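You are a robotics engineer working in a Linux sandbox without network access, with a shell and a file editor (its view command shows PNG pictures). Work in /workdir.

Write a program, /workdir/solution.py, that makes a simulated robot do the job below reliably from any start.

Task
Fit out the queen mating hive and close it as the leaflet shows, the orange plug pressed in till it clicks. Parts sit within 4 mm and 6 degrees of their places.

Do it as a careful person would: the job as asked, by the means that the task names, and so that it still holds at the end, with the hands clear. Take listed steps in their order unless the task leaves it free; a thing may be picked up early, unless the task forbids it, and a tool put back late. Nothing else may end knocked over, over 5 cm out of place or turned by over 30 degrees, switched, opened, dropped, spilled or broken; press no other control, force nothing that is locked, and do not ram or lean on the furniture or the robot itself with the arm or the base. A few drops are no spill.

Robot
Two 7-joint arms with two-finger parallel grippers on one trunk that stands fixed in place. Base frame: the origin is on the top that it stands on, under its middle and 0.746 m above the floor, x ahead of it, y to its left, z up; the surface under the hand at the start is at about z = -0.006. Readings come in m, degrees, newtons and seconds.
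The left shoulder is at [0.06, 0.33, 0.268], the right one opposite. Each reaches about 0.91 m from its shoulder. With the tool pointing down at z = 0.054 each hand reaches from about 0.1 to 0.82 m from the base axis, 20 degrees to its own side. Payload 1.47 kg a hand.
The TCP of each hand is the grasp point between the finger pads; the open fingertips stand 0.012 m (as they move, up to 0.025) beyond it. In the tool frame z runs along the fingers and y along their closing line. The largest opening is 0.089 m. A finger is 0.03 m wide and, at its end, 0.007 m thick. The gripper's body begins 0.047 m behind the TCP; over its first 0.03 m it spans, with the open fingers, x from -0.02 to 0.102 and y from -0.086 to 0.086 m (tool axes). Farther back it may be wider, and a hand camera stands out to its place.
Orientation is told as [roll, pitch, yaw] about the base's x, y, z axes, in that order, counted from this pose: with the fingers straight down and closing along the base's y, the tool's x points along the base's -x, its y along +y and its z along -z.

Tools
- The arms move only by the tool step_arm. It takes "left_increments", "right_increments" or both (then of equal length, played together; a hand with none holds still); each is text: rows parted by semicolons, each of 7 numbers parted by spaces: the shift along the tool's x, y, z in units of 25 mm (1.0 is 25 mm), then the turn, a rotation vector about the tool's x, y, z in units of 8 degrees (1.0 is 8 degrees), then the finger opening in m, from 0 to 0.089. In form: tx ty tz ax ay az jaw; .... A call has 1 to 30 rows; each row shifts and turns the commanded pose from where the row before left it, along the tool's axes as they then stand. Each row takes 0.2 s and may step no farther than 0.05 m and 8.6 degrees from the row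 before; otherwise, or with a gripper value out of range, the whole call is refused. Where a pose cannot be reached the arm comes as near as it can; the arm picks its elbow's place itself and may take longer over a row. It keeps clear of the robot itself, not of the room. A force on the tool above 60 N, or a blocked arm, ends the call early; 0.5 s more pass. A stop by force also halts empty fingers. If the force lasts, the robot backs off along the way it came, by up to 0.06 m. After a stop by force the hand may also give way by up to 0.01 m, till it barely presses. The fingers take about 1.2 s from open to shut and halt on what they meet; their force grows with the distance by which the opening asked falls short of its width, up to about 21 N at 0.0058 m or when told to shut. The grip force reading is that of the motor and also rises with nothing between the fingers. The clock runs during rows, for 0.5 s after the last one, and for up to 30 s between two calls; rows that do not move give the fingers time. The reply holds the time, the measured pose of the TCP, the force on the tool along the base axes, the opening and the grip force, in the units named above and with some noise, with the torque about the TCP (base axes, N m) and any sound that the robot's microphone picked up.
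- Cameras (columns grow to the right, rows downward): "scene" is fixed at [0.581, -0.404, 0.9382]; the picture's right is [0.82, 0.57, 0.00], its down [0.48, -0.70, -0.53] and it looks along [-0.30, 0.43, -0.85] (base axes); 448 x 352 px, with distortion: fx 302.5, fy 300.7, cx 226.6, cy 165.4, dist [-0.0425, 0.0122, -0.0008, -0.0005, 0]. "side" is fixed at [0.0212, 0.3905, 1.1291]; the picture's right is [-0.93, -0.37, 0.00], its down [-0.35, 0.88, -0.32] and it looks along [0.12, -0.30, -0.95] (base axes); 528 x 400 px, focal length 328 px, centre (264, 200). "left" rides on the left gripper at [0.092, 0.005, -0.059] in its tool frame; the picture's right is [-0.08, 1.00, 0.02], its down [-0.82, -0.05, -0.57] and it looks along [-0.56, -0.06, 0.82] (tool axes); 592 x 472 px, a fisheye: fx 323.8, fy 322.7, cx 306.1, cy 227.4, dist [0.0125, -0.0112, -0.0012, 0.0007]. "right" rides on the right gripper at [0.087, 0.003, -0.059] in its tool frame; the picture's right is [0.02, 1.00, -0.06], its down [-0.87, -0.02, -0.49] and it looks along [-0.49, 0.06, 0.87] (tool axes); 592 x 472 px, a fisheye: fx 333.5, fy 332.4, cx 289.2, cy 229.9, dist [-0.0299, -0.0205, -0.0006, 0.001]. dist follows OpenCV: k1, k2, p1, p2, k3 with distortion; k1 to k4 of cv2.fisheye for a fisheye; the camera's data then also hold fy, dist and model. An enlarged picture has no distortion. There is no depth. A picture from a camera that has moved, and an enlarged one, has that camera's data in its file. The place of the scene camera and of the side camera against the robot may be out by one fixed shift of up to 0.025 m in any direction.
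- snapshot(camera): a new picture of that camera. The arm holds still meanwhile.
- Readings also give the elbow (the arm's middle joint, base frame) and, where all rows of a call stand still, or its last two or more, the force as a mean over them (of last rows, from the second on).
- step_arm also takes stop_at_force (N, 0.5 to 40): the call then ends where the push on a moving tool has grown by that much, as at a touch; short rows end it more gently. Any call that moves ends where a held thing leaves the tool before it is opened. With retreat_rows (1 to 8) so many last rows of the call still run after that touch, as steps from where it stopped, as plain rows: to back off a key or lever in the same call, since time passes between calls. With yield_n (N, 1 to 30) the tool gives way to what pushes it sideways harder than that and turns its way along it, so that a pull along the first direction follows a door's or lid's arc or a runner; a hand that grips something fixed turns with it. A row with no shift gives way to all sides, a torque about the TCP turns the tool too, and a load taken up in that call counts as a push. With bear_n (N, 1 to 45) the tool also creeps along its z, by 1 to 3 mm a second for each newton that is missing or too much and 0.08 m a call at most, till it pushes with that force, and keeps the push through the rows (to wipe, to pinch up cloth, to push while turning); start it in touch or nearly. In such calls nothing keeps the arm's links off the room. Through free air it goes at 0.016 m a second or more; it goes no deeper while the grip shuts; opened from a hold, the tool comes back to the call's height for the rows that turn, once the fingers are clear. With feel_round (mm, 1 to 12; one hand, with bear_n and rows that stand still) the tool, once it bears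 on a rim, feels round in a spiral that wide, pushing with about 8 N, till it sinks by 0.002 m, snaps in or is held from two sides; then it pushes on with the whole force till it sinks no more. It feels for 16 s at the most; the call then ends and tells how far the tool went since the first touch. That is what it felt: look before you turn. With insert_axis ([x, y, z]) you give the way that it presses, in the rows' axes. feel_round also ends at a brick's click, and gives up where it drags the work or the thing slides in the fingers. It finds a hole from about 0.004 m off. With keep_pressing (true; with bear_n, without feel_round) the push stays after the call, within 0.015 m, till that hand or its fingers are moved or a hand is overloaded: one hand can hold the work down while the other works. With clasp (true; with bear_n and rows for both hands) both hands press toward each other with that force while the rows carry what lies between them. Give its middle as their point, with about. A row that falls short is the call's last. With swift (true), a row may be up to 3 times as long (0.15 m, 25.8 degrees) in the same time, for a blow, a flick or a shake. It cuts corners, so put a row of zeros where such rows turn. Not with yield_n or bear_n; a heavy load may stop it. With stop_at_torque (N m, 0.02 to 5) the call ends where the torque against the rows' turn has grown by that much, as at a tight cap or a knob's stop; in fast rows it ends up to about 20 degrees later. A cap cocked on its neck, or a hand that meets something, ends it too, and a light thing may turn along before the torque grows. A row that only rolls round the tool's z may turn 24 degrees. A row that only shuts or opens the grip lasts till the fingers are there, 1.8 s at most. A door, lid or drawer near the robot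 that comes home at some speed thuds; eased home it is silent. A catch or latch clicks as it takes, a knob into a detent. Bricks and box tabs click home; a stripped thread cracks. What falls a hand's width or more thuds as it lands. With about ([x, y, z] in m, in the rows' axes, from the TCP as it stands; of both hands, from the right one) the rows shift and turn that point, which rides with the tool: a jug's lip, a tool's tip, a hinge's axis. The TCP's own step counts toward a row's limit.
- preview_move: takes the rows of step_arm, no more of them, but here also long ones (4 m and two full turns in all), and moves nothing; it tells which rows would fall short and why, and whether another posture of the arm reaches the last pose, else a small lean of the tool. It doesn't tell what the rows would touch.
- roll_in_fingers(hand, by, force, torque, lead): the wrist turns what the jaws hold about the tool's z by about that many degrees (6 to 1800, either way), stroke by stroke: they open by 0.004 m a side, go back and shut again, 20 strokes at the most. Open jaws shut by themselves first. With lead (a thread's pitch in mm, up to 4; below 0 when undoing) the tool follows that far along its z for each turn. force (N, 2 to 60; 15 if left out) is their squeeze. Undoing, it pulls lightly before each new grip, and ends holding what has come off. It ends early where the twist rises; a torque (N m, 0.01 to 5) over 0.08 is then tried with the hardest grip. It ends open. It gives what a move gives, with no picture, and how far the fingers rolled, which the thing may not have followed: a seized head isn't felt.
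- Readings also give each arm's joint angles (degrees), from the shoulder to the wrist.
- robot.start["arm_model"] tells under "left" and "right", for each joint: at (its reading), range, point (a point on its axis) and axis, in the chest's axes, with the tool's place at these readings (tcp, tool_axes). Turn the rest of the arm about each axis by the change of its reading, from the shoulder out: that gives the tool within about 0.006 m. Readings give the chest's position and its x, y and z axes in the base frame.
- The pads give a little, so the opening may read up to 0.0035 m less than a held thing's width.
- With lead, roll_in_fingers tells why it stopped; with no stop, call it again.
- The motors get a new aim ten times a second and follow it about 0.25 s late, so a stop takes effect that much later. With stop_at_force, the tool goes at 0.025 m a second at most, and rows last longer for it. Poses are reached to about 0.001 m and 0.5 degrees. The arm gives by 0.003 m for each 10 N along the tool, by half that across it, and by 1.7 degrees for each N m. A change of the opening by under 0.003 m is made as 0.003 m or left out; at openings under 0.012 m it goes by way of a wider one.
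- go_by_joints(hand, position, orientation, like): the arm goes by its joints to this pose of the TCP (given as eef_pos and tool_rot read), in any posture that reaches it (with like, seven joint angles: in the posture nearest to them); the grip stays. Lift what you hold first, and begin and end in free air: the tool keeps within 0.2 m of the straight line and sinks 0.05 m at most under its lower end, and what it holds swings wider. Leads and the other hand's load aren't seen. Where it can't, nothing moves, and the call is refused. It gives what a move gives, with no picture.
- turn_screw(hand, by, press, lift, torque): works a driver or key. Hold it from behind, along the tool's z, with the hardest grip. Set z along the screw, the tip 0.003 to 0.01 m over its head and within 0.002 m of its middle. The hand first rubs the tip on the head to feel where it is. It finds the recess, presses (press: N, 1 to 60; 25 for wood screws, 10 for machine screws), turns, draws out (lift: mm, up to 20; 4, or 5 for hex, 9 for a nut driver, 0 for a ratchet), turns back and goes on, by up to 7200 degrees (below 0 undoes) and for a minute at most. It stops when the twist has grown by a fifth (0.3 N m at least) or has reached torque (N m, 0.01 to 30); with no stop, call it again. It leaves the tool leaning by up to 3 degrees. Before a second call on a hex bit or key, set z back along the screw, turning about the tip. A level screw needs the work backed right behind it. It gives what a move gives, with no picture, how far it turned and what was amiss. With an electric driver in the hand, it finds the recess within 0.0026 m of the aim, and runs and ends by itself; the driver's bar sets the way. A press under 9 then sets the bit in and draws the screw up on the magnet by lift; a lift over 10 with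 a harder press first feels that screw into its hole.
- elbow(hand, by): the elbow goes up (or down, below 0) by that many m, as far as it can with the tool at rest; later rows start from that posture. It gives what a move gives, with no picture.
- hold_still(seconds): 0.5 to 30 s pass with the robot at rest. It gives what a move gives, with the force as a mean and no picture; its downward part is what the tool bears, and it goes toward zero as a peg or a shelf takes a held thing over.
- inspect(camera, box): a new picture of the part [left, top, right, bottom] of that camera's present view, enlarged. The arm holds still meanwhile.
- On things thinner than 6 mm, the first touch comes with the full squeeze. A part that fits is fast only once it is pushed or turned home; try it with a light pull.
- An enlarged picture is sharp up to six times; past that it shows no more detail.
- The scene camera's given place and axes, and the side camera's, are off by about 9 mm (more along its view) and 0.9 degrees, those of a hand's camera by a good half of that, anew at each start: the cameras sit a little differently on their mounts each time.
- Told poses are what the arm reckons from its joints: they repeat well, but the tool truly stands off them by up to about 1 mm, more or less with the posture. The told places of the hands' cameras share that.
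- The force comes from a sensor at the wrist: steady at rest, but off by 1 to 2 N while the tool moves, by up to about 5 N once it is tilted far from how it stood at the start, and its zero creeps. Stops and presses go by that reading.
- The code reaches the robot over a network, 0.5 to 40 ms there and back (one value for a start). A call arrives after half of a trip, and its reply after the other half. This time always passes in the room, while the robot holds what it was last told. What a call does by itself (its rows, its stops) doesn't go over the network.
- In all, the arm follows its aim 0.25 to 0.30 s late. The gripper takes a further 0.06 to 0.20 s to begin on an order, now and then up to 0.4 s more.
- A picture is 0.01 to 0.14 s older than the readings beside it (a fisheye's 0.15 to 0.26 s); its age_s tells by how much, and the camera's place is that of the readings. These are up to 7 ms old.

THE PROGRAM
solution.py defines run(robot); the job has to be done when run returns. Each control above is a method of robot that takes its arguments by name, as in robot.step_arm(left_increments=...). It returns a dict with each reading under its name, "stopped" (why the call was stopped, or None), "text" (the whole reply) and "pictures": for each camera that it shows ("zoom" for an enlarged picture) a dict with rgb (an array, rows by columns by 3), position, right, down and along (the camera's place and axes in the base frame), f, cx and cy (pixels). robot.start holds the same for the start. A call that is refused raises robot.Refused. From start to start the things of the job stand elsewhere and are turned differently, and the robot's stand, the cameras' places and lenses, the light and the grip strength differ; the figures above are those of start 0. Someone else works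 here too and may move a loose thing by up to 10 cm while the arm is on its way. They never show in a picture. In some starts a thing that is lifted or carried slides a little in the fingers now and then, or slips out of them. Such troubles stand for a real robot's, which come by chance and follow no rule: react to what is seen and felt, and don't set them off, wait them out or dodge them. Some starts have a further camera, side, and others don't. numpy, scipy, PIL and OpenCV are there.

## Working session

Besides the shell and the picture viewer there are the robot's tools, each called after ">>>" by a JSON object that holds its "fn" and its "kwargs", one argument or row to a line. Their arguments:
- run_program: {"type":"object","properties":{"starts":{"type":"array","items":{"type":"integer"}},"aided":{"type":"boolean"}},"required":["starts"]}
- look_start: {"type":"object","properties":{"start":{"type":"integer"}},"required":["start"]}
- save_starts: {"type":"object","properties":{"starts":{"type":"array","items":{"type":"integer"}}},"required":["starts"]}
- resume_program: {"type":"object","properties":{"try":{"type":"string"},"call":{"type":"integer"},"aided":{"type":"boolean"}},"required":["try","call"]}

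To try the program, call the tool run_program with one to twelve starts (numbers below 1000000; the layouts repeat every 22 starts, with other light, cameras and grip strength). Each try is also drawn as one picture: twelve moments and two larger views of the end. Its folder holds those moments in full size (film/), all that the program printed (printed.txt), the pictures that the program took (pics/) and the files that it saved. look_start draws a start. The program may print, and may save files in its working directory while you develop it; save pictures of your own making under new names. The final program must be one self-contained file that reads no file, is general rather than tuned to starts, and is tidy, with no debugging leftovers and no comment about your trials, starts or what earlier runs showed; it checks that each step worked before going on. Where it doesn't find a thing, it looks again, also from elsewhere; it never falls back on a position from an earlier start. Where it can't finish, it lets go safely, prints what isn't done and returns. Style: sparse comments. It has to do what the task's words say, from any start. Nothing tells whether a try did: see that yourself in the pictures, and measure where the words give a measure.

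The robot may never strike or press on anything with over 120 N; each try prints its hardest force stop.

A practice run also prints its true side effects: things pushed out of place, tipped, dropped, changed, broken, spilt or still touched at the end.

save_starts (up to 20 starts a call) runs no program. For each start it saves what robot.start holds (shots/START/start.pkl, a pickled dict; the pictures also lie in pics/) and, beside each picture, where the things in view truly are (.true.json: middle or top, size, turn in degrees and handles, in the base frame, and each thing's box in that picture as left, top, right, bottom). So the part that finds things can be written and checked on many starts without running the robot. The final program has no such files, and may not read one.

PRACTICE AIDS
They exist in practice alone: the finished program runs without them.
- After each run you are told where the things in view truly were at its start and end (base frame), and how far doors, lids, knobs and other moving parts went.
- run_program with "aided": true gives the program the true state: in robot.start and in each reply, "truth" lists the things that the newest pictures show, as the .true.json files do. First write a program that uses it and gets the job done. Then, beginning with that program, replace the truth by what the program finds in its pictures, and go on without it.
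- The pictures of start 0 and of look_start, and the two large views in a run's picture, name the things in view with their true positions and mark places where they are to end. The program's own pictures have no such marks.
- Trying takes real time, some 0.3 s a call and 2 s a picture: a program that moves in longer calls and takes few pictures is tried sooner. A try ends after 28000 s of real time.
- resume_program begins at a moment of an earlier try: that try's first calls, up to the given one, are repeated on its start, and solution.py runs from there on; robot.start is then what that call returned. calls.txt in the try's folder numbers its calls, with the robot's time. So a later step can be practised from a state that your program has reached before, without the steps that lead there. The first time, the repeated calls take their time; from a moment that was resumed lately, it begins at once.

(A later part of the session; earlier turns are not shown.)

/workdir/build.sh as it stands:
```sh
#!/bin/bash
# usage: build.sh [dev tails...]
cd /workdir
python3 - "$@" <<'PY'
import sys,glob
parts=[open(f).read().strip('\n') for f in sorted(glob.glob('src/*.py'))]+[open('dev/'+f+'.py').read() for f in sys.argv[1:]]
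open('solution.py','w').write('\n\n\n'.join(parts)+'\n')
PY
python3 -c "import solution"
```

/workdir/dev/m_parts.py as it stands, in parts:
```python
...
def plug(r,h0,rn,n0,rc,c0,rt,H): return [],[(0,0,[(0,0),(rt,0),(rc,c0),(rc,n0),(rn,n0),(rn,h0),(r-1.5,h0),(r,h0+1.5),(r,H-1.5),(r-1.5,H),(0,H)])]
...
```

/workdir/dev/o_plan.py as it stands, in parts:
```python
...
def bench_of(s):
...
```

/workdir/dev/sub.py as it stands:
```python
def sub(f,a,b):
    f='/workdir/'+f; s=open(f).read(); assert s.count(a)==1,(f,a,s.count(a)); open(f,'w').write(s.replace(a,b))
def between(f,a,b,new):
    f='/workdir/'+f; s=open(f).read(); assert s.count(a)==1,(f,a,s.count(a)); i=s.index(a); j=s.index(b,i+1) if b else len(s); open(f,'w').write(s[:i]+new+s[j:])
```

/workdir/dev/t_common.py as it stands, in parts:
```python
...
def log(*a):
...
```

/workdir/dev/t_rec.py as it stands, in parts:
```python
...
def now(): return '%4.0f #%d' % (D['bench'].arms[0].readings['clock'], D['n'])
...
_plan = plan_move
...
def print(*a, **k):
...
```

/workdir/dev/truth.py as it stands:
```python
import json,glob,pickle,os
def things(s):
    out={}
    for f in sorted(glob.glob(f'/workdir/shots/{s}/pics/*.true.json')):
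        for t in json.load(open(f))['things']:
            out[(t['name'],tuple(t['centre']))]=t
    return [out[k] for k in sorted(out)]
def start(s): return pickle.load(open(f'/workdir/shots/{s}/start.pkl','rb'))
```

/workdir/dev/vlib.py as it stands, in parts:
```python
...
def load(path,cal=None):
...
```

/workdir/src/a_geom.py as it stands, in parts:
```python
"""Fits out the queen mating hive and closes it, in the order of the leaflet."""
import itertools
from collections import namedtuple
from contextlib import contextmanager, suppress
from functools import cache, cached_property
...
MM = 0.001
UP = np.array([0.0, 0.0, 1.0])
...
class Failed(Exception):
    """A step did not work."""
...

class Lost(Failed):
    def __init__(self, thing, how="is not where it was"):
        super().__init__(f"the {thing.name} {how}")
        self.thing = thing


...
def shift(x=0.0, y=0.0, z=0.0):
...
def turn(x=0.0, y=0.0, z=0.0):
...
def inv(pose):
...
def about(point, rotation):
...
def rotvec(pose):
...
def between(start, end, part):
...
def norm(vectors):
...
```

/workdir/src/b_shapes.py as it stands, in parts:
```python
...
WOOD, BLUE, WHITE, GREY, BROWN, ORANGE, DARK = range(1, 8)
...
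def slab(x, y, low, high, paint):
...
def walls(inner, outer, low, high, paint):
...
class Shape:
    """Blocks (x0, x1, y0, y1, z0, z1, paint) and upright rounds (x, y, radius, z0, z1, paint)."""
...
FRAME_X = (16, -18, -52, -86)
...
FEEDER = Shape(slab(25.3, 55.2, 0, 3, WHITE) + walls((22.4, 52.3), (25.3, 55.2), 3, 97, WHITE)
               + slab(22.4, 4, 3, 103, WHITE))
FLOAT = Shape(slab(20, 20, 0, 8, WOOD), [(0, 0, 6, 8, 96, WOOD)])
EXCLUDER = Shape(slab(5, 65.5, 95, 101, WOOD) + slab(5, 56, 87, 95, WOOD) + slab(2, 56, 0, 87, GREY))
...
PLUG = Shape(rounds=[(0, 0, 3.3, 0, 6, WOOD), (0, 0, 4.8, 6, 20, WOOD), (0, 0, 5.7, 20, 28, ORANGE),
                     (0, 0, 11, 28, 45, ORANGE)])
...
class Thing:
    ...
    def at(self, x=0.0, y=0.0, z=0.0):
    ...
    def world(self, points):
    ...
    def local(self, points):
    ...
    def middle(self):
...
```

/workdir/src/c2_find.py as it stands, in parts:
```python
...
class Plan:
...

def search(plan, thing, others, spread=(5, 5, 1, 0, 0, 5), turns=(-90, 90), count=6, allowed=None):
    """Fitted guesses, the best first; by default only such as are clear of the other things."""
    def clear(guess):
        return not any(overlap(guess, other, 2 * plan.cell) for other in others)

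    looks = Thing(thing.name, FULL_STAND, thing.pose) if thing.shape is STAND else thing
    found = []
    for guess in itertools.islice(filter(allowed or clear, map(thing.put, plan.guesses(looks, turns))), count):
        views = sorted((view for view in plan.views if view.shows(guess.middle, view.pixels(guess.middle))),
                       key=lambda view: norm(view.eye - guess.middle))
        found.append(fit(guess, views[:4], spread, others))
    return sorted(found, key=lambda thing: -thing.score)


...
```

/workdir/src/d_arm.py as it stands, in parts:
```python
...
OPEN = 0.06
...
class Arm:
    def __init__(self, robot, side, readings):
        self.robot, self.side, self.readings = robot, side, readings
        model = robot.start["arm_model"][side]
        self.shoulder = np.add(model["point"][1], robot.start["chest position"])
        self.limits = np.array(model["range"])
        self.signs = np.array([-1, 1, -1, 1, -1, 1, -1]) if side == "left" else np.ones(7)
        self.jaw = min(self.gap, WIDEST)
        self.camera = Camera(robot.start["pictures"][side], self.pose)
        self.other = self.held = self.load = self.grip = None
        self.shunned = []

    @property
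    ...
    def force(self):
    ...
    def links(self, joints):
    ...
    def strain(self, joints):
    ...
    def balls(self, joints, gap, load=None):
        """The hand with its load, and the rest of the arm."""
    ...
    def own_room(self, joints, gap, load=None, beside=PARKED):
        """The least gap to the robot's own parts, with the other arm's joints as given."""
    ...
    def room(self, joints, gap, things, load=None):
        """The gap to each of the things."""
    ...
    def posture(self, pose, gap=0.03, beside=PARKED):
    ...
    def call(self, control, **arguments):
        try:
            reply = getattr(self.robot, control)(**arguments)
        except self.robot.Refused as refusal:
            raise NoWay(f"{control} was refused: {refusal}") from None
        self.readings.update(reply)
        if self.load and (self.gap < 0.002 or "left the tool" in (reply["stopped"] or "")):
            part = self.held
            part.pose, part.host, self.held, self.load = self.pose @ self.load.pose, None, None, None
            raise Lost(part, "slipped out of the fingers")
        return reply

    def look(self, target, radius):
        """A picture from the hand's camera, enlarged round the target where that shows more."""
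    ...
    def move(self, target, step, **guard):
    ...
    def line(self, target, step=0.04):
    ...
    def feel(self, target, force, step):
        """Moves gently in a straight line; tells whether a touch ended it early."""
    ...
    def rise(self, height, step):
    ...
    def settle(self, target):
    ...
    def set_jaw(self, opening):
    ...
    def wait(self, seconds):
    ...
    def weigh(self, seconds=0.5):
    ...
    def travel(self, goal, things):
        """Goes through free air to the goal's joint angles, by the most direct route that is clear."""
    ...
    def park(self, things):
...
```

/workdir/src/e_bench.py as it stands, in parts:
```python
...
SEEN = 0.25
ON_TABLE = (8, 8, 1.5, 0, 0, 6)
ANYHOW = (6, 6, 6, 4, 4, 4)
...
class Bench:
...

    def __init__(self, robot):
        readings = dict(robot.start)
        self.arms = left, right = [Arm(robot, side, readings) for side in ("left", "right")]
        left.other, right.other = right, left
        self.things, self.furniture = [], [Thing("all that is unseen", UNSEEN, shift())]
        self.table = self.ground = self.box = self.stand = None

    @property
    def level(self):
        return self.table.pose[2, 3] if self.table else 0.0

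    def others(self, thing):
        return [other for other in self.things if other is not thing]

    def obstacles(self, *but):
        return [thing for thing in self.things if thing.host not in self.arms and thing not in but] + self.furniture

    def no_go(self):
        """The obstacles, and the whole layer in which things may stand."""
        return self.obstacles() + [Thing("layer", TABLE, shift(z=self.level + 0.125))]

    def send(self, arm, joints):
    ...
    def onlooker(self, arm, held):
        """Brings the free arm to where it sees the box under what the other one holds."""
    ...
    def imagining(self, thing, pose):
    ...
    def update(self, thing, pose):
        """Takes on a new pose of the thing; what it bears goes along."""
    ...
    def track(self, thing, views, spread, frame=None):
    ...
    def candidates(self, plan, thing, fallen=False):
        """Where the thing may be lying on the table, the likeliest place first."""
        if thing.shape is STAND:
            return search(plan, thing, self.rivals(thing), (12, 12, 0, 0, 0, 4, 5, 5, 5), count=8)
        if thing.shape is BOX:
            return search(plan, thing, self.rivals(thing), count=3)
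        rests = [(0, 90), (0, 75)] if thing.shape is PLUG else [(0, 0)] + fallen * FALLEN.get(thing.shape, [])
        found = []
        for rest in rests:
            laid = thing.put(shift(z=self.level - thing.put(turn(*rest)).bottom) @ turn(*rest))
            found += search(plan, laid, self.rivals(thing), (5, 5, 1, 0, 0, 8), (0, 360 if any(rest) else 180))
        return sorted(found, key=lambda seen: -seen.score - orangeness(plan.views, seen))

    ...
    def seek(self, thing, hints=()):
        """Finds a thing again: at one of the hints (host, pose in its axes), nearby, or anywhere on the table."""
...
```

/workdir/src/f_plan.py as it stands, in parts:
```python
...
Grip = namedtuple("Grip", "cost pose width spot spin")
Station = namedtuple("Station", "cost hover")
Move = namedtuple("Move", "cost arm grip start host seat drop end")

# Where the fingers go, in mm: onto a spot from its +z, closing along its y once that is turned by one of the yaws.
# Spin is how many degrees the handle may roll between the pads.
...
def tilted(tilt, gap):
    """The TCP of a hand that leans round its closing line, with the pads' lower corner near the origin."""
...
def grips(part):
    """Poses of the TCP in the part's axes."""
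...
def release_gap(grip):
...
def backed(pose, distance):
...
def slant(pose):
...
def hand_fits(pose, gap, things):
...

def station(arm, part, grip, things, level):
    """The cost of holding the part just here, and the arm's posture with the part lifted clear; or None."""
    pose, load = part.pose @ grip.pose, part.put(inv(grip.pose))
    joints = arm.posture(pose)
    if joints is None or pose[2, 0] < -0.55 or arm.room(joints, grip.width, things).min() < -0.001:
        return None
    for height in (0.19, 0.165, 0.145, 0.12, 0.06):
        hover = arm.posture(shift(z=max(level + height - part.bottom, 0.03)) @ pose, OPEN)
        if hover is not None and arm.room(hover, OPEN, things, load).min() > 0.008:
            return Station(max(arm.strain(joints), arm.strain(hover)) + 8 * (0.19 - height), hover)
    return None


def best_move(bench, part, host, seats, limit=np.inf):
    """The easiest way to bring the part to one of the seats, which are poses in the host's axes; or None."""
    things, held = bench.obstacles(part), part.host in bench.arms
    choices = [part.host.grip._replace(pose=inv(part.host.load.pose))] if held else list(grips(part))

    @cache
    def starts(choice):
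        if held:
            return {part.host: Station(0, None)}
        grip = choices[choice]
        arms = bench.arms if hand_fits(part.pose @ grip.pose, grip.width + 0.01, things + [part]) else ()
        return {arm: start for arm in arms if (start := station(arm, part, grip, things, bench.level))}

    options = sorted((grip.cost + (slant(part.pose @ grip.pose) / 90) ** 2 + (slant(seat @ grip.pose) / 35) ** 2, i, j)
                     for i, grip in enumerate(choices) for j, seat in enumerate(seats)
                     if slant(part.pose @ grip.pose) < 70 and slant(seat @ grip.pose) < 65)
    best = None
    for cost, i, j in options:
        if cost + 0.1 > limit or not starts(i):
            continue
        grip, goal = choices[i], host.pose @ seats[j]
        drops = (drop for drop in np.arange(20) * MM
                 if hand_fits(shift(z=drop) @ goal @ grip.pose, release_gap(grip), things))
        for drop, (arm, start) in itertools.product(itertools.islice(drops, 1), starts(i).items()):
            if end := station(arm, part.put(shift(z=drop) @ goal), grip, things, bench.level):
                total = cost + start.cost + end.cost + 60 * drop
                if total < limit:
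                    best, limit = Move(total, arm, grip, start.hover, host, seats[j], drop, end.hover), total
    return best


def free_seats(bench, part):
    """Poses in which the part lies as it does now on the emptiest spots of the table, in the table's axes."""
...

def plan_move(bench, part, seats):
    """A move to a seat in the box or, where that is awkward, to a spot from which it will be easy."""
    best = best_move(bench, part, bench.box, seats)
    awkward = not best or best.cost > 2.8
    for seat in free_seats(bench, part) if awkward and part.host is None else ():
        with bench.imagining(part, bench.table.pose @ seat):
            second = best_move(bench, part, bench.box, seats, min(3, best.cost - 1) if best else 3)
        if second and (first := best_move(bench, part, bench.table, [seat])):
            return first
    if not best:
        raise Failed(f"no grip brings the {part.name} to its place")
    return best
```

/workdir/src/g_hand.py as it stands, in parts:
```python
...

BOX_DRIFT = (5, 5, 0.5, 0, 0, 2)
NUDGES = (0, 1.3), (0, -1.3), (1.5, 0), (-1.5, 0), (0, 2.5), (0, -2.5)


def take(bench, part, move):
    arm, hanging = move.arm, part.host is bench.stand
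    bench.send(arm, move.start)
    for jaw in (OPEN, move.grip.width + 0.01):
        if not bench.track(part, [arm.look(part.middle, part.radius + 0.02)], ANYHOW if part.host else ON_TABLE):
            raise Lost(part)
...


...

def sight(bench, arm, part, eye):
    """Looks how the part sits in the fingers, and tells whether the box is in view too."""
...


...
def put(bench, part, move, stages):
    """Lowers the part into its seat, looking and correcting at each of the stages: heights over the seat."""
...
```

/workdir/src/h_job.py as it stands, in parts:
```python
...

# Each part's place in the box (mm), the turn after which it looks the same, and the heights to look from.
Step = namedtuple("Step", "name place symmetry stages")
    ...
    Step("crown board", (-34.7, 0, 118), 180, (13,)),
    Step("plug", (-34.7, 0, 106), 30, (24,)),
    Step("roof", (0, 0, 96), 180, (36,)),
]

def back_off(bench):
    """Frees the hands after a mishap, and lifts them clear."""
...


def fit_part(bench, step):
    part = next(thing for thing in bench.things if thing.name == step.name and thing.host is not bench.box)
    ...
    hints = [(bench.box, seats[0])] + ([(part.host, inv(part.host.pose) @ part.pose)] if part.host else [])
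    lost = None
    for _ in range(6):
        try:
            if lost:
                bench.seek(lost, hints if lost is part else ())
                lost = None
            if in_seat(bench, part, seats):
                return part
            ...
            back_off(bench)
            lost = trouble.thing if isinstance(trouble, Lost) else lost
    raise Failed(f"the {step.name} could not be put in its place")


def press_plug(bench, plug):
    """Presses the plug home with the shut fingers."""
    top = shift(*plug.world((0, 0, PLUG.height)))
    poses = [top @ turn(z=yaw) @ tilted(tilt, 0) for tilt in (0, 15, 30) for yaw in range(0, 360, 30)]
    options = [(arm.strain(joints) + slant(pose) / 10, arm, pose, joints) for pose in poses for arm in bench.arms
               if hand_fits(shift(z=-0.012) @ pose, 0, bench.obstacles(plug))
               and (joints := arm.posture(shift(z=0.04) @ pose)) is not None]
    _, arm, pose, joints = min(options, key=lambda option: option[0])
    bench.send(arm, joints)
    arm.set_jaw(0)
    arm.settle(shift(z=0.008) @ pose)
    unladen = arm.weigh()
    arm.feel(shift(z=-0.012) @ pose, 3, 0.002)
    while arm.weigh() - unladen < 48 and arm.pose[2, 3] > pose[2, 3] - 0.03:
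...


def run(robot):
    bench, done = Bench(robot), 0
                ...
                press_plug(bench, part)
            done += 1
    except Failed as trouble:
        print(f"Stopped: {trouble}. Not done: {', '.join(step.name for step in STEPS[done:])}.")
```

```bash
cd /workdir && python3 - <<'E'
import sys; sys.path.insert(0,'dev')
from sub import *
sub('src/a_geom.py','''class Lost(Failed):''','''class Jammed(Failed):
    """The stand's rails pinch a part."""


class Lost(Failed):''')
between('src/b_shapes.py','PLUG = ','BLOCK = ','''PLUG = Shape(rounds=[(0, 0, 2.5, 0, 6, WOOD), (0, 0, 4.7, 6, 19.6, WOOD), (0, 0, 5.5, 19.6, 29, ORANGE),
                     (0, 0, 10.8, 29, 44.5, ORANGE)])
ROOF = Shape(walls((121, 76), (129, 83.8), 0, 57.5, WHITE) + slab(130.3, 85.2, 57.5, 59.5, GREY)
             + slab(49.5, 10.3, 59.5, 82, BROWN))
''')
sub('src/e_bench.py','ON_TABLE = (8, 8, 1.5, 0, 0, 6)','ON_TABLE = (8, 8, 0, 0, 0, 6)')
sub('src/g_hand.py','BOX_DRIFT = (5, 5, 0.5, 0, 0, 2)','BOX_DRIFT = (5, 5, 0, 0, 0, 2)')
sub('src/e_bench.py','(5, 5, 1, 0, 0, 8)','(5, 5, 0, 0, 0, 8)')
sub('src/c2_find.py','spread=(5, 5, 1, 0, 0, 5)','spread=(5, 5, 0, 0, 0, 5)')
sub('src/d_arm.py','''    @property
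    def gap(self):''','''    @property
    def torque(self):
        return np.array(self.readings[self.side + "_wrist_torque"])

    @property
    def gap(self):''')
sub('src/d_arm.py','''        self.shunned = []
''','''        self.shunned, self.clicks = [], 0
''')
sub('src/d_arm.py','''        self.readings.update(reply)
''','''        self.readings.update(reply)
        self.clicks += bool(re.search("heard.*(snap|click)", reply["text"]))
''')
sub('src/a_geom.py','import itertools\n','import itertools\nimport re\n')
sub('src/f_plan.py','''Move = namedtuple''','''Hold = namedtuple("Hold", "cost arm part grip hover")
Move = namedtuple''')
open('src/f_plan.py','a').write('''

def holds(bench, part):
    """The ways to get a hand on the part where it is."""
    things = bench.obstacles(part)
    for grip, arm in itertools.product(grips(part), bench.arms):
        pose = part.pose @ grip.pose
        if hand_fits(pose, grip.width + 0.01, things) and (start := station(arm, part, grip, things, bench.level)):
            yield Hold(grip.cost + start.cost + (slant(pose) / 45) ** 2, arm, part, grip, start.hover)


def plan_twist(bench, part):
    """A hold to turn the part by, the way to turn it, and the other hand's hold on a frame farther along."""
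    steadying = [hold._replace(cost=hold.cost - 10 * norm(frame.middle - part.middle))
                 for frame in bench.others(part) if frame.host is bench.stand for hold in holds(bench, frame)]
    pairs = [pair for pair in itertools.product(holds(bench, part), steadying) if pair[0].arm is not pair[1].arm]
    for hold, steady in sorted(pairs, key=lambda pair: pair[0].cost + pair[1].cost)[:1500]:
        arm, pose = hold.arm, part.pose @ hold.grip.pose
        if arm.own_room(hold.hover, OPEN, beside=steady.hover) < 0.015:
            continue
        beside = steady.arm.posture(steady.part.pose @ steady.grip.pose)
        for way in (1, -1):
            if all(arm.posture(shift(z=height) @ about(part.middle, turn(z=way * angle)) @ pose, OPEN, beside) is not None
                   for height in (0, 0.06) for angle in (0, 35)):
                return hold, way, steady
    raise Failed(f"the hands cannot both get at the stand to free the {part.name}")
''')
between('src/g_hand.py','def take(','def sight(','''def grasp(bench, arm, part, grip):
    """Goes down from above the part and shuts the fingers on it; gives the force reading of the empty hand."""
    for jaw in (OPEN, grip.width + 0.01):
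        if not bench.track(part, [arm.look(part.middle, part.radius + 0.02)], ANYHOW if part.host else ON_TABLE):
            raise Lost(part)
        arm.jaw = jaw
        near = backed(part.pose @ grip.pose, 0.04)
        arm.line(near, 0.02)
    if arm.feel(part.pose @ grip.pose, 5, 0.004):
        raise Lost(part, "is not free to be taken")
    arm.settle(part.pose @ grip.pose)
    unladen = arm.weigh()
    arm.set_jaw(0)
    if not -0.004 < arm.gap - grip.width < 0.004:
        raise Lost(part, "is not between the fingers")
    return unladen


def take(bench, part, move):
    arm = move.arm
    bench.send(arm, move.start)
    unladen = grasp(bench, arm, part, move.grip)
    if part.host is bench.stand:
        draw_out(bench, arm, part, move.grip, unladen)
    arm.held, arm.load, arm.grip, part.host = part, part.put(inv(move.grip.pose)), move.grip, arm
    arm.feel(shift(z=0.015) @ arm.pose, 8, 0.004)
    arm.rise(arm.links(move.start)[3][2, 3] - arm.pose[2, 3], 0.015)


def draw_out(bench, arm, part, grip, unladen):
    """Lifts a part out of the stand. If the rails pinch just its neck, the stand's weight strips them off."""
    rails, step = bench.stand.at(z=100)[2, 3], 0.003
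    while part.bottom < rails:
        arm.rise(step, 0.004)
        if unladen - arm.weigh() < FREE_WEIGHT:
            step = min(2 * step, 0.024)
        elif (part.at(z=part.shape.height - NECK)[2, 3] > rails + 0.001
              or not any(unladen - arm.weigh(10) < FREE_WEIGHT for _ in range(40))):
            arm.rise(-step, 0.002)
            raise Jammed(f"the {part.name} is jammed in the stand")
        part.pose = arm.pose @ inv(grip.pose)


def twist_free(bench, part):
    """Turns a jammed part askew between the rails till they let go, while the other hand steadies the stand."""
    hold, way, steady = plan_twist(bench, part)
    arm = hold.arm
    bench.send(steady.arm, steady.hover)
    grasp(bench, steady.arm, steady.part, steady.grip)
    arm.travel(hold.hover, bench.no_go())
    grasp(bench, arm, part, hold.grip)
    at_rest = arm.torque[2]
    for turned in range(2, 42, 2):
        arm.line(about(part.middle, turn(z=2 * way)) @ arm.pose)
        arm.wait(3)
        if turned >= 24 and way * (at_rest - arm.torque[2]) < 0.4:
            part.pose = arm.pose @ inv(hold.grip.pose)
            break
    back_off(bench)


def back_off(bench):
    """Opens the hands that bear nothing, and lifts both clear."""
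    for arm in bench.arms:
        if not arm.load and arm.jaw == 0:
            arm.set_jaw(max(arm.gap + 0.006, 0.014))
    for arm in bench.arms:
        hand = arm.balls(arm.joints, arm.gap, arm.load)[0]
        lacking = bench.level + 0.15 - (hand[:, 2] - hand[:, 3]).min()
        if lacking > 0:
            arm.feel(shift(z=lacking) @ arm.pose, 6, 0.005)
        if not arm.load:
            arm.set_jaw(OPEN)


''')
sub('src/g_hand.py','NUDGES =','FREE_WEIGHT = 1.6\nNECK = 14\nNUDGES =')
between('src/h_job.py','def back_off(','def fit_part(','')
sub('src/h_job.py','''    lost = None
    for _ in range(6):
        try:
            if lost:
                bench.seek(lost, hints if lost is part else ())
                lost = None
''','''    lost = jammed = None
    for _ in range(6):
        try:
            if lost:
                bench.seek(lost, hints if lost is part else ())
                lost = None
            if jammed and part.shape is not EXCLUDER:
                break
            if jammed:
                twist_free(bench, part)
                jammed = False
''')
sub('src/h_job.py','''            lost = trouble.thing if isinstance(trouble, Lost) else lost
''','''            lost, jammed = trouble.thing if isinstance(trouble, Lost) else lost, isinstance(trouble, Jammed)
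''')
sub('src/h_job.py','(0, 0, 96), 180, (36,)','(0, 0, 100), 180, (32,)')
sub('src/h_job.py','(-34.7, 0, 106), 30, (24,)','(-34.7, 0, 98), 30, (32,)')
between('src/h_job.py','    arm.settle(shift(z=0.008) @ pose)','def run(','''    arm.line(shift(z=0.008) @ pose, 0.01)
    arm.wait(0.5)
    unladen = arm.force
    arm.feel(shift(z=-0.012) @ pose, 3, 0.002)
    for _ in range(30):
        push = arm.force - unladen
        if push[2] > (8 if arm.clicks + arm.other.clicks else 52):
            break
        arm.line(shift(*push[:2] * 0.15 * MM, -0.0015) @ arm.pose)
    arm.rise(0.04 + 0.5 * MM * push[2], 0.005)
    arm.set_jaw(OPEN)
    if not arm.clicks + arm.other.clicks:
        raise Failed("the plug did not click")


''')
sub('src/h_job.py','''            done += 1
''','''            done += 1
        for arm in bench.arms:
            arm.park(bench.no_go())
''')
E
grep -n "plug" runs/023_start20/out.txt | tail -2; python3 - <<'E'
import pickle
R=pickle.load(open('/workdir/runs/023_start20/rec.pkl','rb'))
for v in R['views']:
    print([ (u['centre'],u['foot_top_z']) for u in v['truth'] if 'orange' in u['name'] or 'crown' in u['name']]) if v['n'] in (614,668,671) else 0
E
```

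```text
10: 834 #605   track 6 plug held 0.36 d [0.2 -0.0 -0.7] [0.0 0.8 -0.0] err [-0.8 0.8 0.4] y8.6 t1/1 
13: 844 #614   track 9 plug  0.24 d [-0.2 -0.4 -4.7] [-0.2 0.0 -0.0] err [0.1 0.3 1.8] y10.1 t0/0 
[([0.353, 0.318, 0.122], [0.107, 0.137]), ([0.352, 0.318, 0.111], [0.089, 0.133])]
[([0.349, 0.318, 0.122], [0.107, 0.137]), ([0.349, 0.318, 0.11], [0.087, 0.132])]
[([0.349, 0.318, 0.122], [0.107, 0.137]), ([0.349, 0.318, 0.11], [0.087, 0.132])]
```

```bash
cd /workdir && python3 - <<'E'
import sys; sys.path.insert(0,'dev')
from sub import *
sub('src/d_arm.py','self.shunned, self.clicks = [], 0','self.shunned, self.clicked = [], False')
sub('src/d_arm.py','self.clicks += bool(','self.clicked |= bool(')
between('src/f_plan.py','def plan_move(','def holds(','''def plan_move(bench, part, host, seats):
    """A move to one of the seats or, where that is awkward, to a spot from which it will be easy."""
    best = best_move(bench, part, host, seats)
    awkward = not best or best.cost > 2.8
    for seat in free_seats(bench, part) if awkward and part.host is None else ():
        with bench.imagining(part, bench.table.pose @ seat):
            second = best_move(bench, part, host, seats, min(3, best.cost - 1) if best else 3)
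        if second and (first := best_move(bench, part, bench.table, [seat])):
            return first
    if not best:
        raise Failed(f"no grip brings the {part.name} to its place")
    return best


''')
between('src/g_hand.py','def sight(',None,'''def sight(bench, move, eye):
    """Looks how the load sits in the fingers, and tells whether its host is in view too."""
    arm, part = move.arm, move.arm.held
    part.pose = arm.pose @ arm.load.pose
    view = eye.look((move.host.pose @ move.seat)[:3, 3] * [1, 1, 0] + (bench.level + 0.13) * UP, 0.2)
    if bench.track(part, [view], (6, 1, 6, 1.5, 8, arm.grip.spin), part.pose @ arm.grip.spot):
        arm.load = part.put(inv(arm.pose) @ part.pose)
    return move.host is bench.table or bench.track(move.host, [view], DRIFT)


def over_seat(move, height, nudge=(0, 0)):
    return shift(z=height) @ move.host.at(*nudge) @ move.seat @ inv(move.arm.load.pose)


def altitude(move):
    return move.arm.pose[2, 3] - over_seat(move, 0)[2, 3]


def lower(move, height, slack):
    """Lowers the load to this height over its seat. Where it catches on a rim, it is slid aside till it goes on."""
    caught = None
    for nudge in ((0, 0), *NUDGES):
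        if caught:
            move.arm.line(over_seat(move, caught - 0.0007, nudge), 0.001)
        if not move.arm.feel(over_seat(move, height or -0.005, np.divide(nudge, 2)), 2.5, 0.0025):
            return height > 0
        if altitude(move) < height + slack:
            return True
        if not caught or altitude(move) < caught - 0.004:
            caught = altitude(move)
    return False


def put(bench, part, move, stages, slack):
    """Lowers the part into its seat, looking and correcting at each of the stages: heights over the seat."""
    arm = eye = move.arm
    bench.send(arm, move.end)
    if not sight(bench, move, eye):
        eye = bench.onlooker(arm.other, part)
        if not sight(bench, move, eye):
            raise Lost(bench.box)
    arm.line(over_seat(move, np.clip(altitude(move), stages[0], stages[0] + 0.025)), 0.015)
    arm.feel(over_seat(move, stages[0]), 4, 0.004)
    for stage, below in zip(stages, [*stages[1:], move.drop]):
        for _ in range(3):
            sight(bench, move, eye)
            arm.settle(over_seat(move, stage))
            if lower(move, below, slack):
                break
            arm.line(over_seat(move, stage), 0.005)
        else:
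            raise Failed(f"the {part.name} does not go in")
    part.pose, part.host = move.host.pose @ move.seat, None if move.host is bench.table else bench.box
    arm.held = arm.load = None
    arm.set_jaw(release_gap(move.grip))
    arm.rise(0.035, 0.005)
    arm.jaw = OPEN
    arm.line(backed(arm.pose, 0.04), 0.02)
    if part.host:
        views = [hand.look(part.middle, part.radius + 0.04) for hand in {arm, eye}]
        bench.track(move.host, views, DRIFT)
        if not bench.track(part, views, (4, 4, 12, 4, 4, 4)):
            raise Lost(part)


def seated(part, host, seats, slack):
    for seat in seats:
        place = part.put(host.pose @ seat)
        miss = part.middle - place.middle
        if norm(miss[:2]) < 0.0035 and miss[2] < slack + 0.001 and norm(rotvec(inv(place.pose) @ part.pose)) < 5:
            return True
    return False
''')
sub('src/g_hand.py','BOX_DRIFT =','DRIFT =')
between('src/h_job.py',"# Each part's place",'def press_plug(','''# In mm: each part's place in its host, the heights over it to look from, and how far above it it may be let go.
# Symmetry is the turn after which the part is the same.
Step = namedtuple("Step", "name place stages symmetry host slack", defaults=(180, "box", 2))
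STEPS = [
    Step("feeder", (75, 0, 12.8), (120,)),
    Step("float", (75, 28.2, 15.8), (116,), 90),
    Step("float", (75, -28.2, 15.8), (116,), 90),
    Step("excluder", (41, 0, 13), (120, 21)),
    *(Step("frame", (x, 0, 19), (114, 21)) for x in FRAME_X),
    Step("lid", (76.4, 0, 118), (11,)),
    Step("crown board", (-34.7, 0, 118), (13,)),
    Step("plug", (0, 0, -20), (32,), 30, "crown board", 10),
    Step("roof", (0, 0, 100), (32,)),
]


def fit_part(bench, step):
    part = next(thing for thing in bench.things if thing.name == step.name and thing.host is not bench.box)
    host = next(thing for thing in bench.things if thing.name == step.host)
    place, stages, slack = (np.multiply(value, host.scale[0] * MM) for value in (step.place, step.stages, step.slack))
    seats = [shift(*place) @ turn(z=yaw) for yaw in range(0, 360, step.symmetry)]
    hints = [(host, seats[0])] + ([(part.host, inv(part.host.pose) @ part.pose)] if part.host else [])
    trouble = None
    for _ in range(7):
        try:
            if isinstance(trouble, Jammed):
                if part.shape is not EXCLUDER:
                    break
                twist_free(bench, part)
            elif isinstance(trouble, Lost):
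                bench.seek(trouble.thing, hints if trouble.thing is part else ())
            else:
                move = plan_move(bench, part, host, seats)
                if part.host is not move.arm:
                    take(bench, part, move)
                put(bench, part, move, *((stages, slack) if move.host is host else ([0.01], 0.003)))
            if seated(part, host, seats, slack):
                return part
            trouble = None
        except Failed as failure:
            trouble = failure
            print(f"{step.name}: {trouble}")
            back_off(bench)
    raise Failed(f"the {step.name} could not be put in its place")


''')
sub('src/h_job.py','(8 if arm.clicks + arm.other.clicks else 52)','(8 if arm.clicked or arm.other.clicked else 52)')
sub('src/h_job.py','if not arm.clicks + arm.other.clicks:','if not (arm.clicked or arm.other.clicked):')
sub('dev/t_rec.py','def plan_move(bench, part, seats):\n    m = _plan(bench, part, seats)','''_twist = plan_twist
def plan_twist(bench, part):
    h, w, s = r = _twist(bench, part); log(now(), 'TWIST', h.arm.side, w, 'slants %.0f %.0f lever %.0f' % (slant(part.pose @ h.grip.pose), slant(s.part.pose @ s.grip.pose), norm(s.part.middle - part.middle) / MM)); return r
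def plan_move(bench, part, host, seats):
    m = _plan(bench, part, host, seats)''')
E
./build.sh t_common t_rec && cd dev && cat > o_twist.py <<'E'
from o_plan import *
for s in (0,1,5,6,8,11,12,13,18,21,3,14,16,17,19):
    B=bench_of(s); B.things=[t for t in B.things if t.shape not in (FLOAT,FEEDER)]; e=[t for t in B.things if t.shape is EXCLUDER][0]; t0=time.time()
    for a in B.arms: a.readings[a.side+'_finger_gap']=.06
    try:
        h,w,st=solution._twist(B,e); print(s,h.arm.side,w,'slants %.0f %.0f lever %.0f cost %.1f %.1f'%(slant(e.pose@h.grip.pose),slant(st.part.pose@st.grip.pose),norm(st.part.middle-e.middle)/MM,h.cost,st.cost),'%.0fs'%(time.time()-t0))
    except Failed as f: print(s,f,'%.0fs'%(time.time()-t0))
E
python3 o_twist.py
```

```text
0 left 1 slants 0 0 lever 195 cost 0.0 -1.9 5s
1 left -1 slants 30 15 lever 196 cost 1.1 -1.8 4s
5 left 1 slants 0 0 lever 199 cost 0.0 -1.9 5s
6 the hands cannot both get at the stand to free the wire queen excluder 6s
8 the hands cannot both get at the stand to free the wire queen excluder 4s
11 left 1 slants 0 15 lever 187 cost 0.0 -1.8 5s
12 left 1 slants 0 0 lever 197 cost 0.0 -2.0 4s
13 left 1 slants 0 0 lever 181 cost 0.0 -1.7 5s
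18 the hands cannot both get at the stand to free the wire queen excluder 4s
21 left -1 slants 30 0 lever 187 cost 0.5 -1.9 4s
3 the hands cannot both get at the stand to free the wire queen excluder 3s
14 right 1 slants 0 0 lever 199 cost 0.0 -2.0 4s
16 left 1 slants 0 0 lever 192 cost 0.0 -1.9 4s
17 left 1 slants 0 0 lever 193 cost 0.0 -1.9 4s
19 left 1 slants 0 0 lever 192 cost 0.0 -1.9 5s
```

```bash
cd /workdir/dev && cat > o3.py <<'E'
from o_plan import *
for s in (6,8,18,3):
    B=bench_of(s); B.things=[t for t in B.things if t.shape not in (FLOAT,FEEDER)]
    for a in B.arms: a.readings[a.side+'_finger_gap']=.06
    print(s,[(t.name[0],t.middle[:2].round(2).tolist(),[sum(h.arm is a for h in H) for a in B.arms]) for t in B.things if t.host is B.stand and (H:=list(holds(B,t))) is not None])
E
python3 o3.py
```

```text
6 [('c', [0.38, -0.53], [0, 84]), ('c', [0.38, -0.48], [0, 84]), ('c', [0.38, -0.44], [0, 83]), ('c', [0.39, -0.39], [0, 80]), ('w', [0.39, -0.34], [2, 79])]
8 [('c', [0.47, -0.46], [0, 84]), ('c', [0.47, -0.61], [0, 80]), ('c', [0.47, -0.56], [0, 82]), ('c', [0.47, -0.51], [0, 82]), ('w', [0.46, -0.42], [0, 84])]
18 [('c', [0.42, -0.55], [0, 84]), ('c', [0.42, -0.5], [0, 84]), ('c', [0.42, -0.46], [0, 82]), ('c', [0.42, -0.41], [0, 80]), ('w', [0.43, -0.36], [0, 78])]
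3 [('c', [0.34, -0.55], [0, 84]), ('c', [0.35, -0.6], [0, 84]), ('c', [0.36, -0.64], [0, 84]), ('c', [0.37, -0.69], [0, 84]), ('w', [0.33, -0.5], [0, 84])]
```

```bash
cd /workdir && python3 - <<'E'
import sys; sys.path.insert(0,'dev')
from sub import *
between('src/f_plan.py','Station = ','# Where the','''Station = namedtuple("Station", "cost arm pose joints hover")
Move = namedtuple("Move", "cost arm grip start host seat drop end")

''')
between('src/f_plan.py','def station(','def best_move(','''def station(bench, arm, pose, gap, things, part=None):
    """How the arm stands with the hand at the pose and lifted clear above it, and at what cost; or None."""
    joints = arm.posture(pose)
    if joints is None or pose[2, 0] < -0.55 or arm.room(joints, gap, things).min() < -0.001:
        return None
    load, lowest = (part.put(inv(pose) @ part.pose), part.bottom) if part else (None, pose[2, 3] - 0.03)
    for height in (0.19, 0.165, 0.145, 0.12, 0.06):
        hover = arm.posture(shift(z=max(bench.level + height - lowest, 0.03)) @ pose, OPEN)
        if hover is not None and arm.room(hover, OPEN, things, load).min() > 0.008:
            return Station(max(arm.strain(joints), arm.strain(hover)) + 8 * (0.19 - height), arm, pose, joints, hover)
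    return None


def stations(bench, pose, gap, things, part=None):
    arms = bench.arms if hand_fits(pose, gap, things + [part] if part else things) else ()
    return [found for arm in arms if (found := station(bench, arm, pose, gap, things, part))]


''')
between('src/f_plan.py','        if held:\n','    options = sorted(','''        if held:
            return [Station(0, part.host, None, None, None)]
        return stations(bench, part.pose @ choices[choice].pose, choices[choice].width + 0.01, things, part)

''')
between('src/f_plan.py','        for drop, (arm, start) in','    return best\n\n\ndef free_seats','''        for drop, start in itertools.product(itertools.islice(drops, 1), starts(i)):
            placed = part.put(shift(z=drop) @ goal)
            if end := station(bench, start.arm, placed.pose @ grip.pose, grip.width, things, placed):
                total = cost + start.cost + end.cost + 60 * drop
                if total < limit:
                    best, limit = Move(total, start.arm, grip, start.hover, host, seats[j], drop, end.hover), total
''')
between('src/f_plan.py','def holds(',None,'''def presses(bench, point, things):
    """The ways to set the shut fingertips on a point, each with its cost."""
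    for tilt, yaw in itertools.product((0, 20, 40, 55, 70), range(0, 360, 30)):
        for press in stations(bench, shift(*point) @ turn(z=yaw) @ tilted(tilt, 0), 0, things):
            yield press._replace(cost=press.cost + tilt / 40)


def plan_twist(bench, part):
    """A grip and station to turn the part from, the way to turn it, and where the other hand holds the stand down."""
    corners = bench.stand.world(list(itertools.product((-131, 131), (-58, 0, 58), [102])))
    downs = [press for corner in corners for press in presses(bench, corner, bench.obstacles())]
    holds = [(grip, hold) for grip in grips(part)
             for hold in stations(bench, part.pose @ grip.pose, grip.width + 0.01, bench.obstacles(part), part)]
    options = [(grip.cost + hold.cost + slant(hold.pose) / 40 + down.cost + 0.3 / norm((hold.pose - down.pose)[:2, 3]),
                grip, hold, down) for (grip, hold), down in itertools.product(holds, downs) if hold.arm is not down.arm]
    for _, grip, hold, down in sorted(options, key=lambda option: option[0])[:1500]:
        way = np.copysign(1, np.prod(bench.stand.local(down.pose[:3, 3])[:2]))
        poses = [shift(z=height) @ about(part.middle, turn(z=way * angle)) @ hold.pose
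                 for height in (0, 0.06) for angle in (0, 35)]
        if (hold.arm.own_room(hold.joints, OPEN, beside=down.joints) > 0.015
                and all(hold.arm.posture(pose, OPEN, down.joints) is not None for pose in poses)):
            return grip, hold, way, down
    raise Failed(f"the hands cannot both get at the stand to free the {part.name}")
''')
between('src/g_hand.py','def twist_free(','    at_rest = ','''def bear_down(bench, down, force):
    """Sets the shut fingers down, and pushes straight on till the force is reached or something clicks."""
    arm = down.arm
    bench.send(arm, down.hover)
    arm.set_jaw(0)
    arm.line(shift(z=0.012) @ down.pose, 0.01)
    arm.wait(0.5)
    unladen, arm.clicked = arm.force, False
    if not arm.feel(shift(z=-0.012) @ down.pose, 4, 0.002):
        raise Failed("the fingers met nothing to press on")
    for _ in range(40):
        push = arm.force - unladen
        if push[2] > force or arm.clicked:
            break
        arm.line(shift(*push[:2] * 0.15 * MM, -0.0015) @ arm.pose)


def twist_free(bench, part):
    """Turns a jammed part askew between the rails till they let go, while the other hand holds the stand down."""
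    grip, hold, way, down = plan_twist(bench, part)
    arm = hold.arm
    bear_down(bench, down, 25)
    arm.travel(hold.hover, bench.no_go())
    grasp(bench, arm, part, grip)
''')
sub('src/g_hand.py','inv(hold.grip.pose)','inv(grip.pose)')
between('src/g_hand.py','def back_off(','def sight(','''def back_off(bench):
    """Lets go of whatever is not being carried, and lifts the hands clear."""
    for arm in sorted(bench.arms, key=lambda arm: -arm.gap):
        if not arm.load and arm.jaw == 0 and arm.gap > 0.002:
            arm.set_jaw(max(arm.gap + 0.006, 0.014))
        for _ in range(3):
            hand = arm.balls(arm.joints, arm.gap, arm.load)[0]
            lacking = bench.level + 0.17 - (hand[:, 2] - hand[:, 3]).min()
            if lacking > 0.003:
                arm.feel(shift(z=lacking) @ arm.pose, 6 + max(arm.force[2], 0) / 2, 0.005)
        if not arm.load:
            arm.set_jaw(OPEN)


''')
between('src/h_job.py','def press_plug(','def run(','''def press_plug(bench, plug):
    clicked = any(arm.clicked for arm in bench.arms)
    options = presses(bench, plug.world((0, 0, PLUG.height)), bench.obstacles(plug))
    for down in sorted(options, key=lambda down: down.cost)[:3]:
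        with suppress(Failed):
            bear_down(bench, down, 10 if clicked else 52)
        back_off(bench)
        if clicked or down.arm.clicked:
            return
    raise Failed("the plug did not click")


''')
between('dev/t_rec.py','    h, w, s = r = _twist','def plan_move(bench, part, host',"    g, h, w, s = r = _twist(bench, part); log(now(), 'TWIST', h.arm.side, w, 'slants %.0f %.0f lever %.0f' % (slant(h.pose), slant(s.pose), norm((s.pose - h.pose)[:2, 3]) / MM)); return r\n")
between('dev/o_twist.py','        h,w,st=','    except',"        g,h,w,st=solution._twist(B,e); print(s,h.arm.side,w,'slants %.0f %.0f'%(slant(h.pose),slant(st.pose)),B.stand.local(h.pose[:3,3])[:2].round(),B.stand.local(st.pose[:3,3])[:2].round(),'%.0fs'%(time.time()-t0))\n")
E
./build.sh t_common t_rec && cd dev && python3 o_twist.py
```

```text
0 left 1.0 slants 0 0 [-94.  -0.] [131.  58.] 4s
1 left -1.0 slants 30 20 [-95.  -4.] [131. -61.] 4s
5 left 1.0 slants 0 0 [-95.   0.] [131.  58.] 5s
6 right 1.0 slants 30 0 [-94.  36.] [-131.  -58.] 4s
8 right 1.0 slants 15 40 [-94.  33.] [-136.  -61.] 3s
11 left 1.0 slants 0 0 [-94.  -1.] [131.  58.] 5s
12 left 1.0 slants 0 0 [-95.   1.] [131.  58.] 4s
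13 left 1.0 slants 0 0 [-95.   1.] [131.  58.] 5s
18 right 1.0 slants 30 20 [-95.  36.] [-134.  -60.] 3s
21 left -1.0 slants 30 0 [-94.  -6.] [131.  -0.] 4s
3 the hands cannot both get at the stand to free the wire queen excluder 3s
14 right -1.0 slants 0 0 [-94.   0.] [131. -58.] 4s
16 left 1.0 slants 0 0 [-95.   1.] [131.  58.] 4s
17 left -1.0 slants 0 0 [-95.  -0.] [131. -58.] 4s
19 left 1.0 slants 0 0 [-94.  -1.] [131.  58.] 4s
```

```bash
cd /workdir && python3 - <<'E'
import sys; sys.path.insert(0,'dev')
from sub import *
sub('src/g_hand.py','6 + max(arm.force[2], 0) / 2','6')
E
./build.sh t_common t_rec
```

```text
(no output)
```

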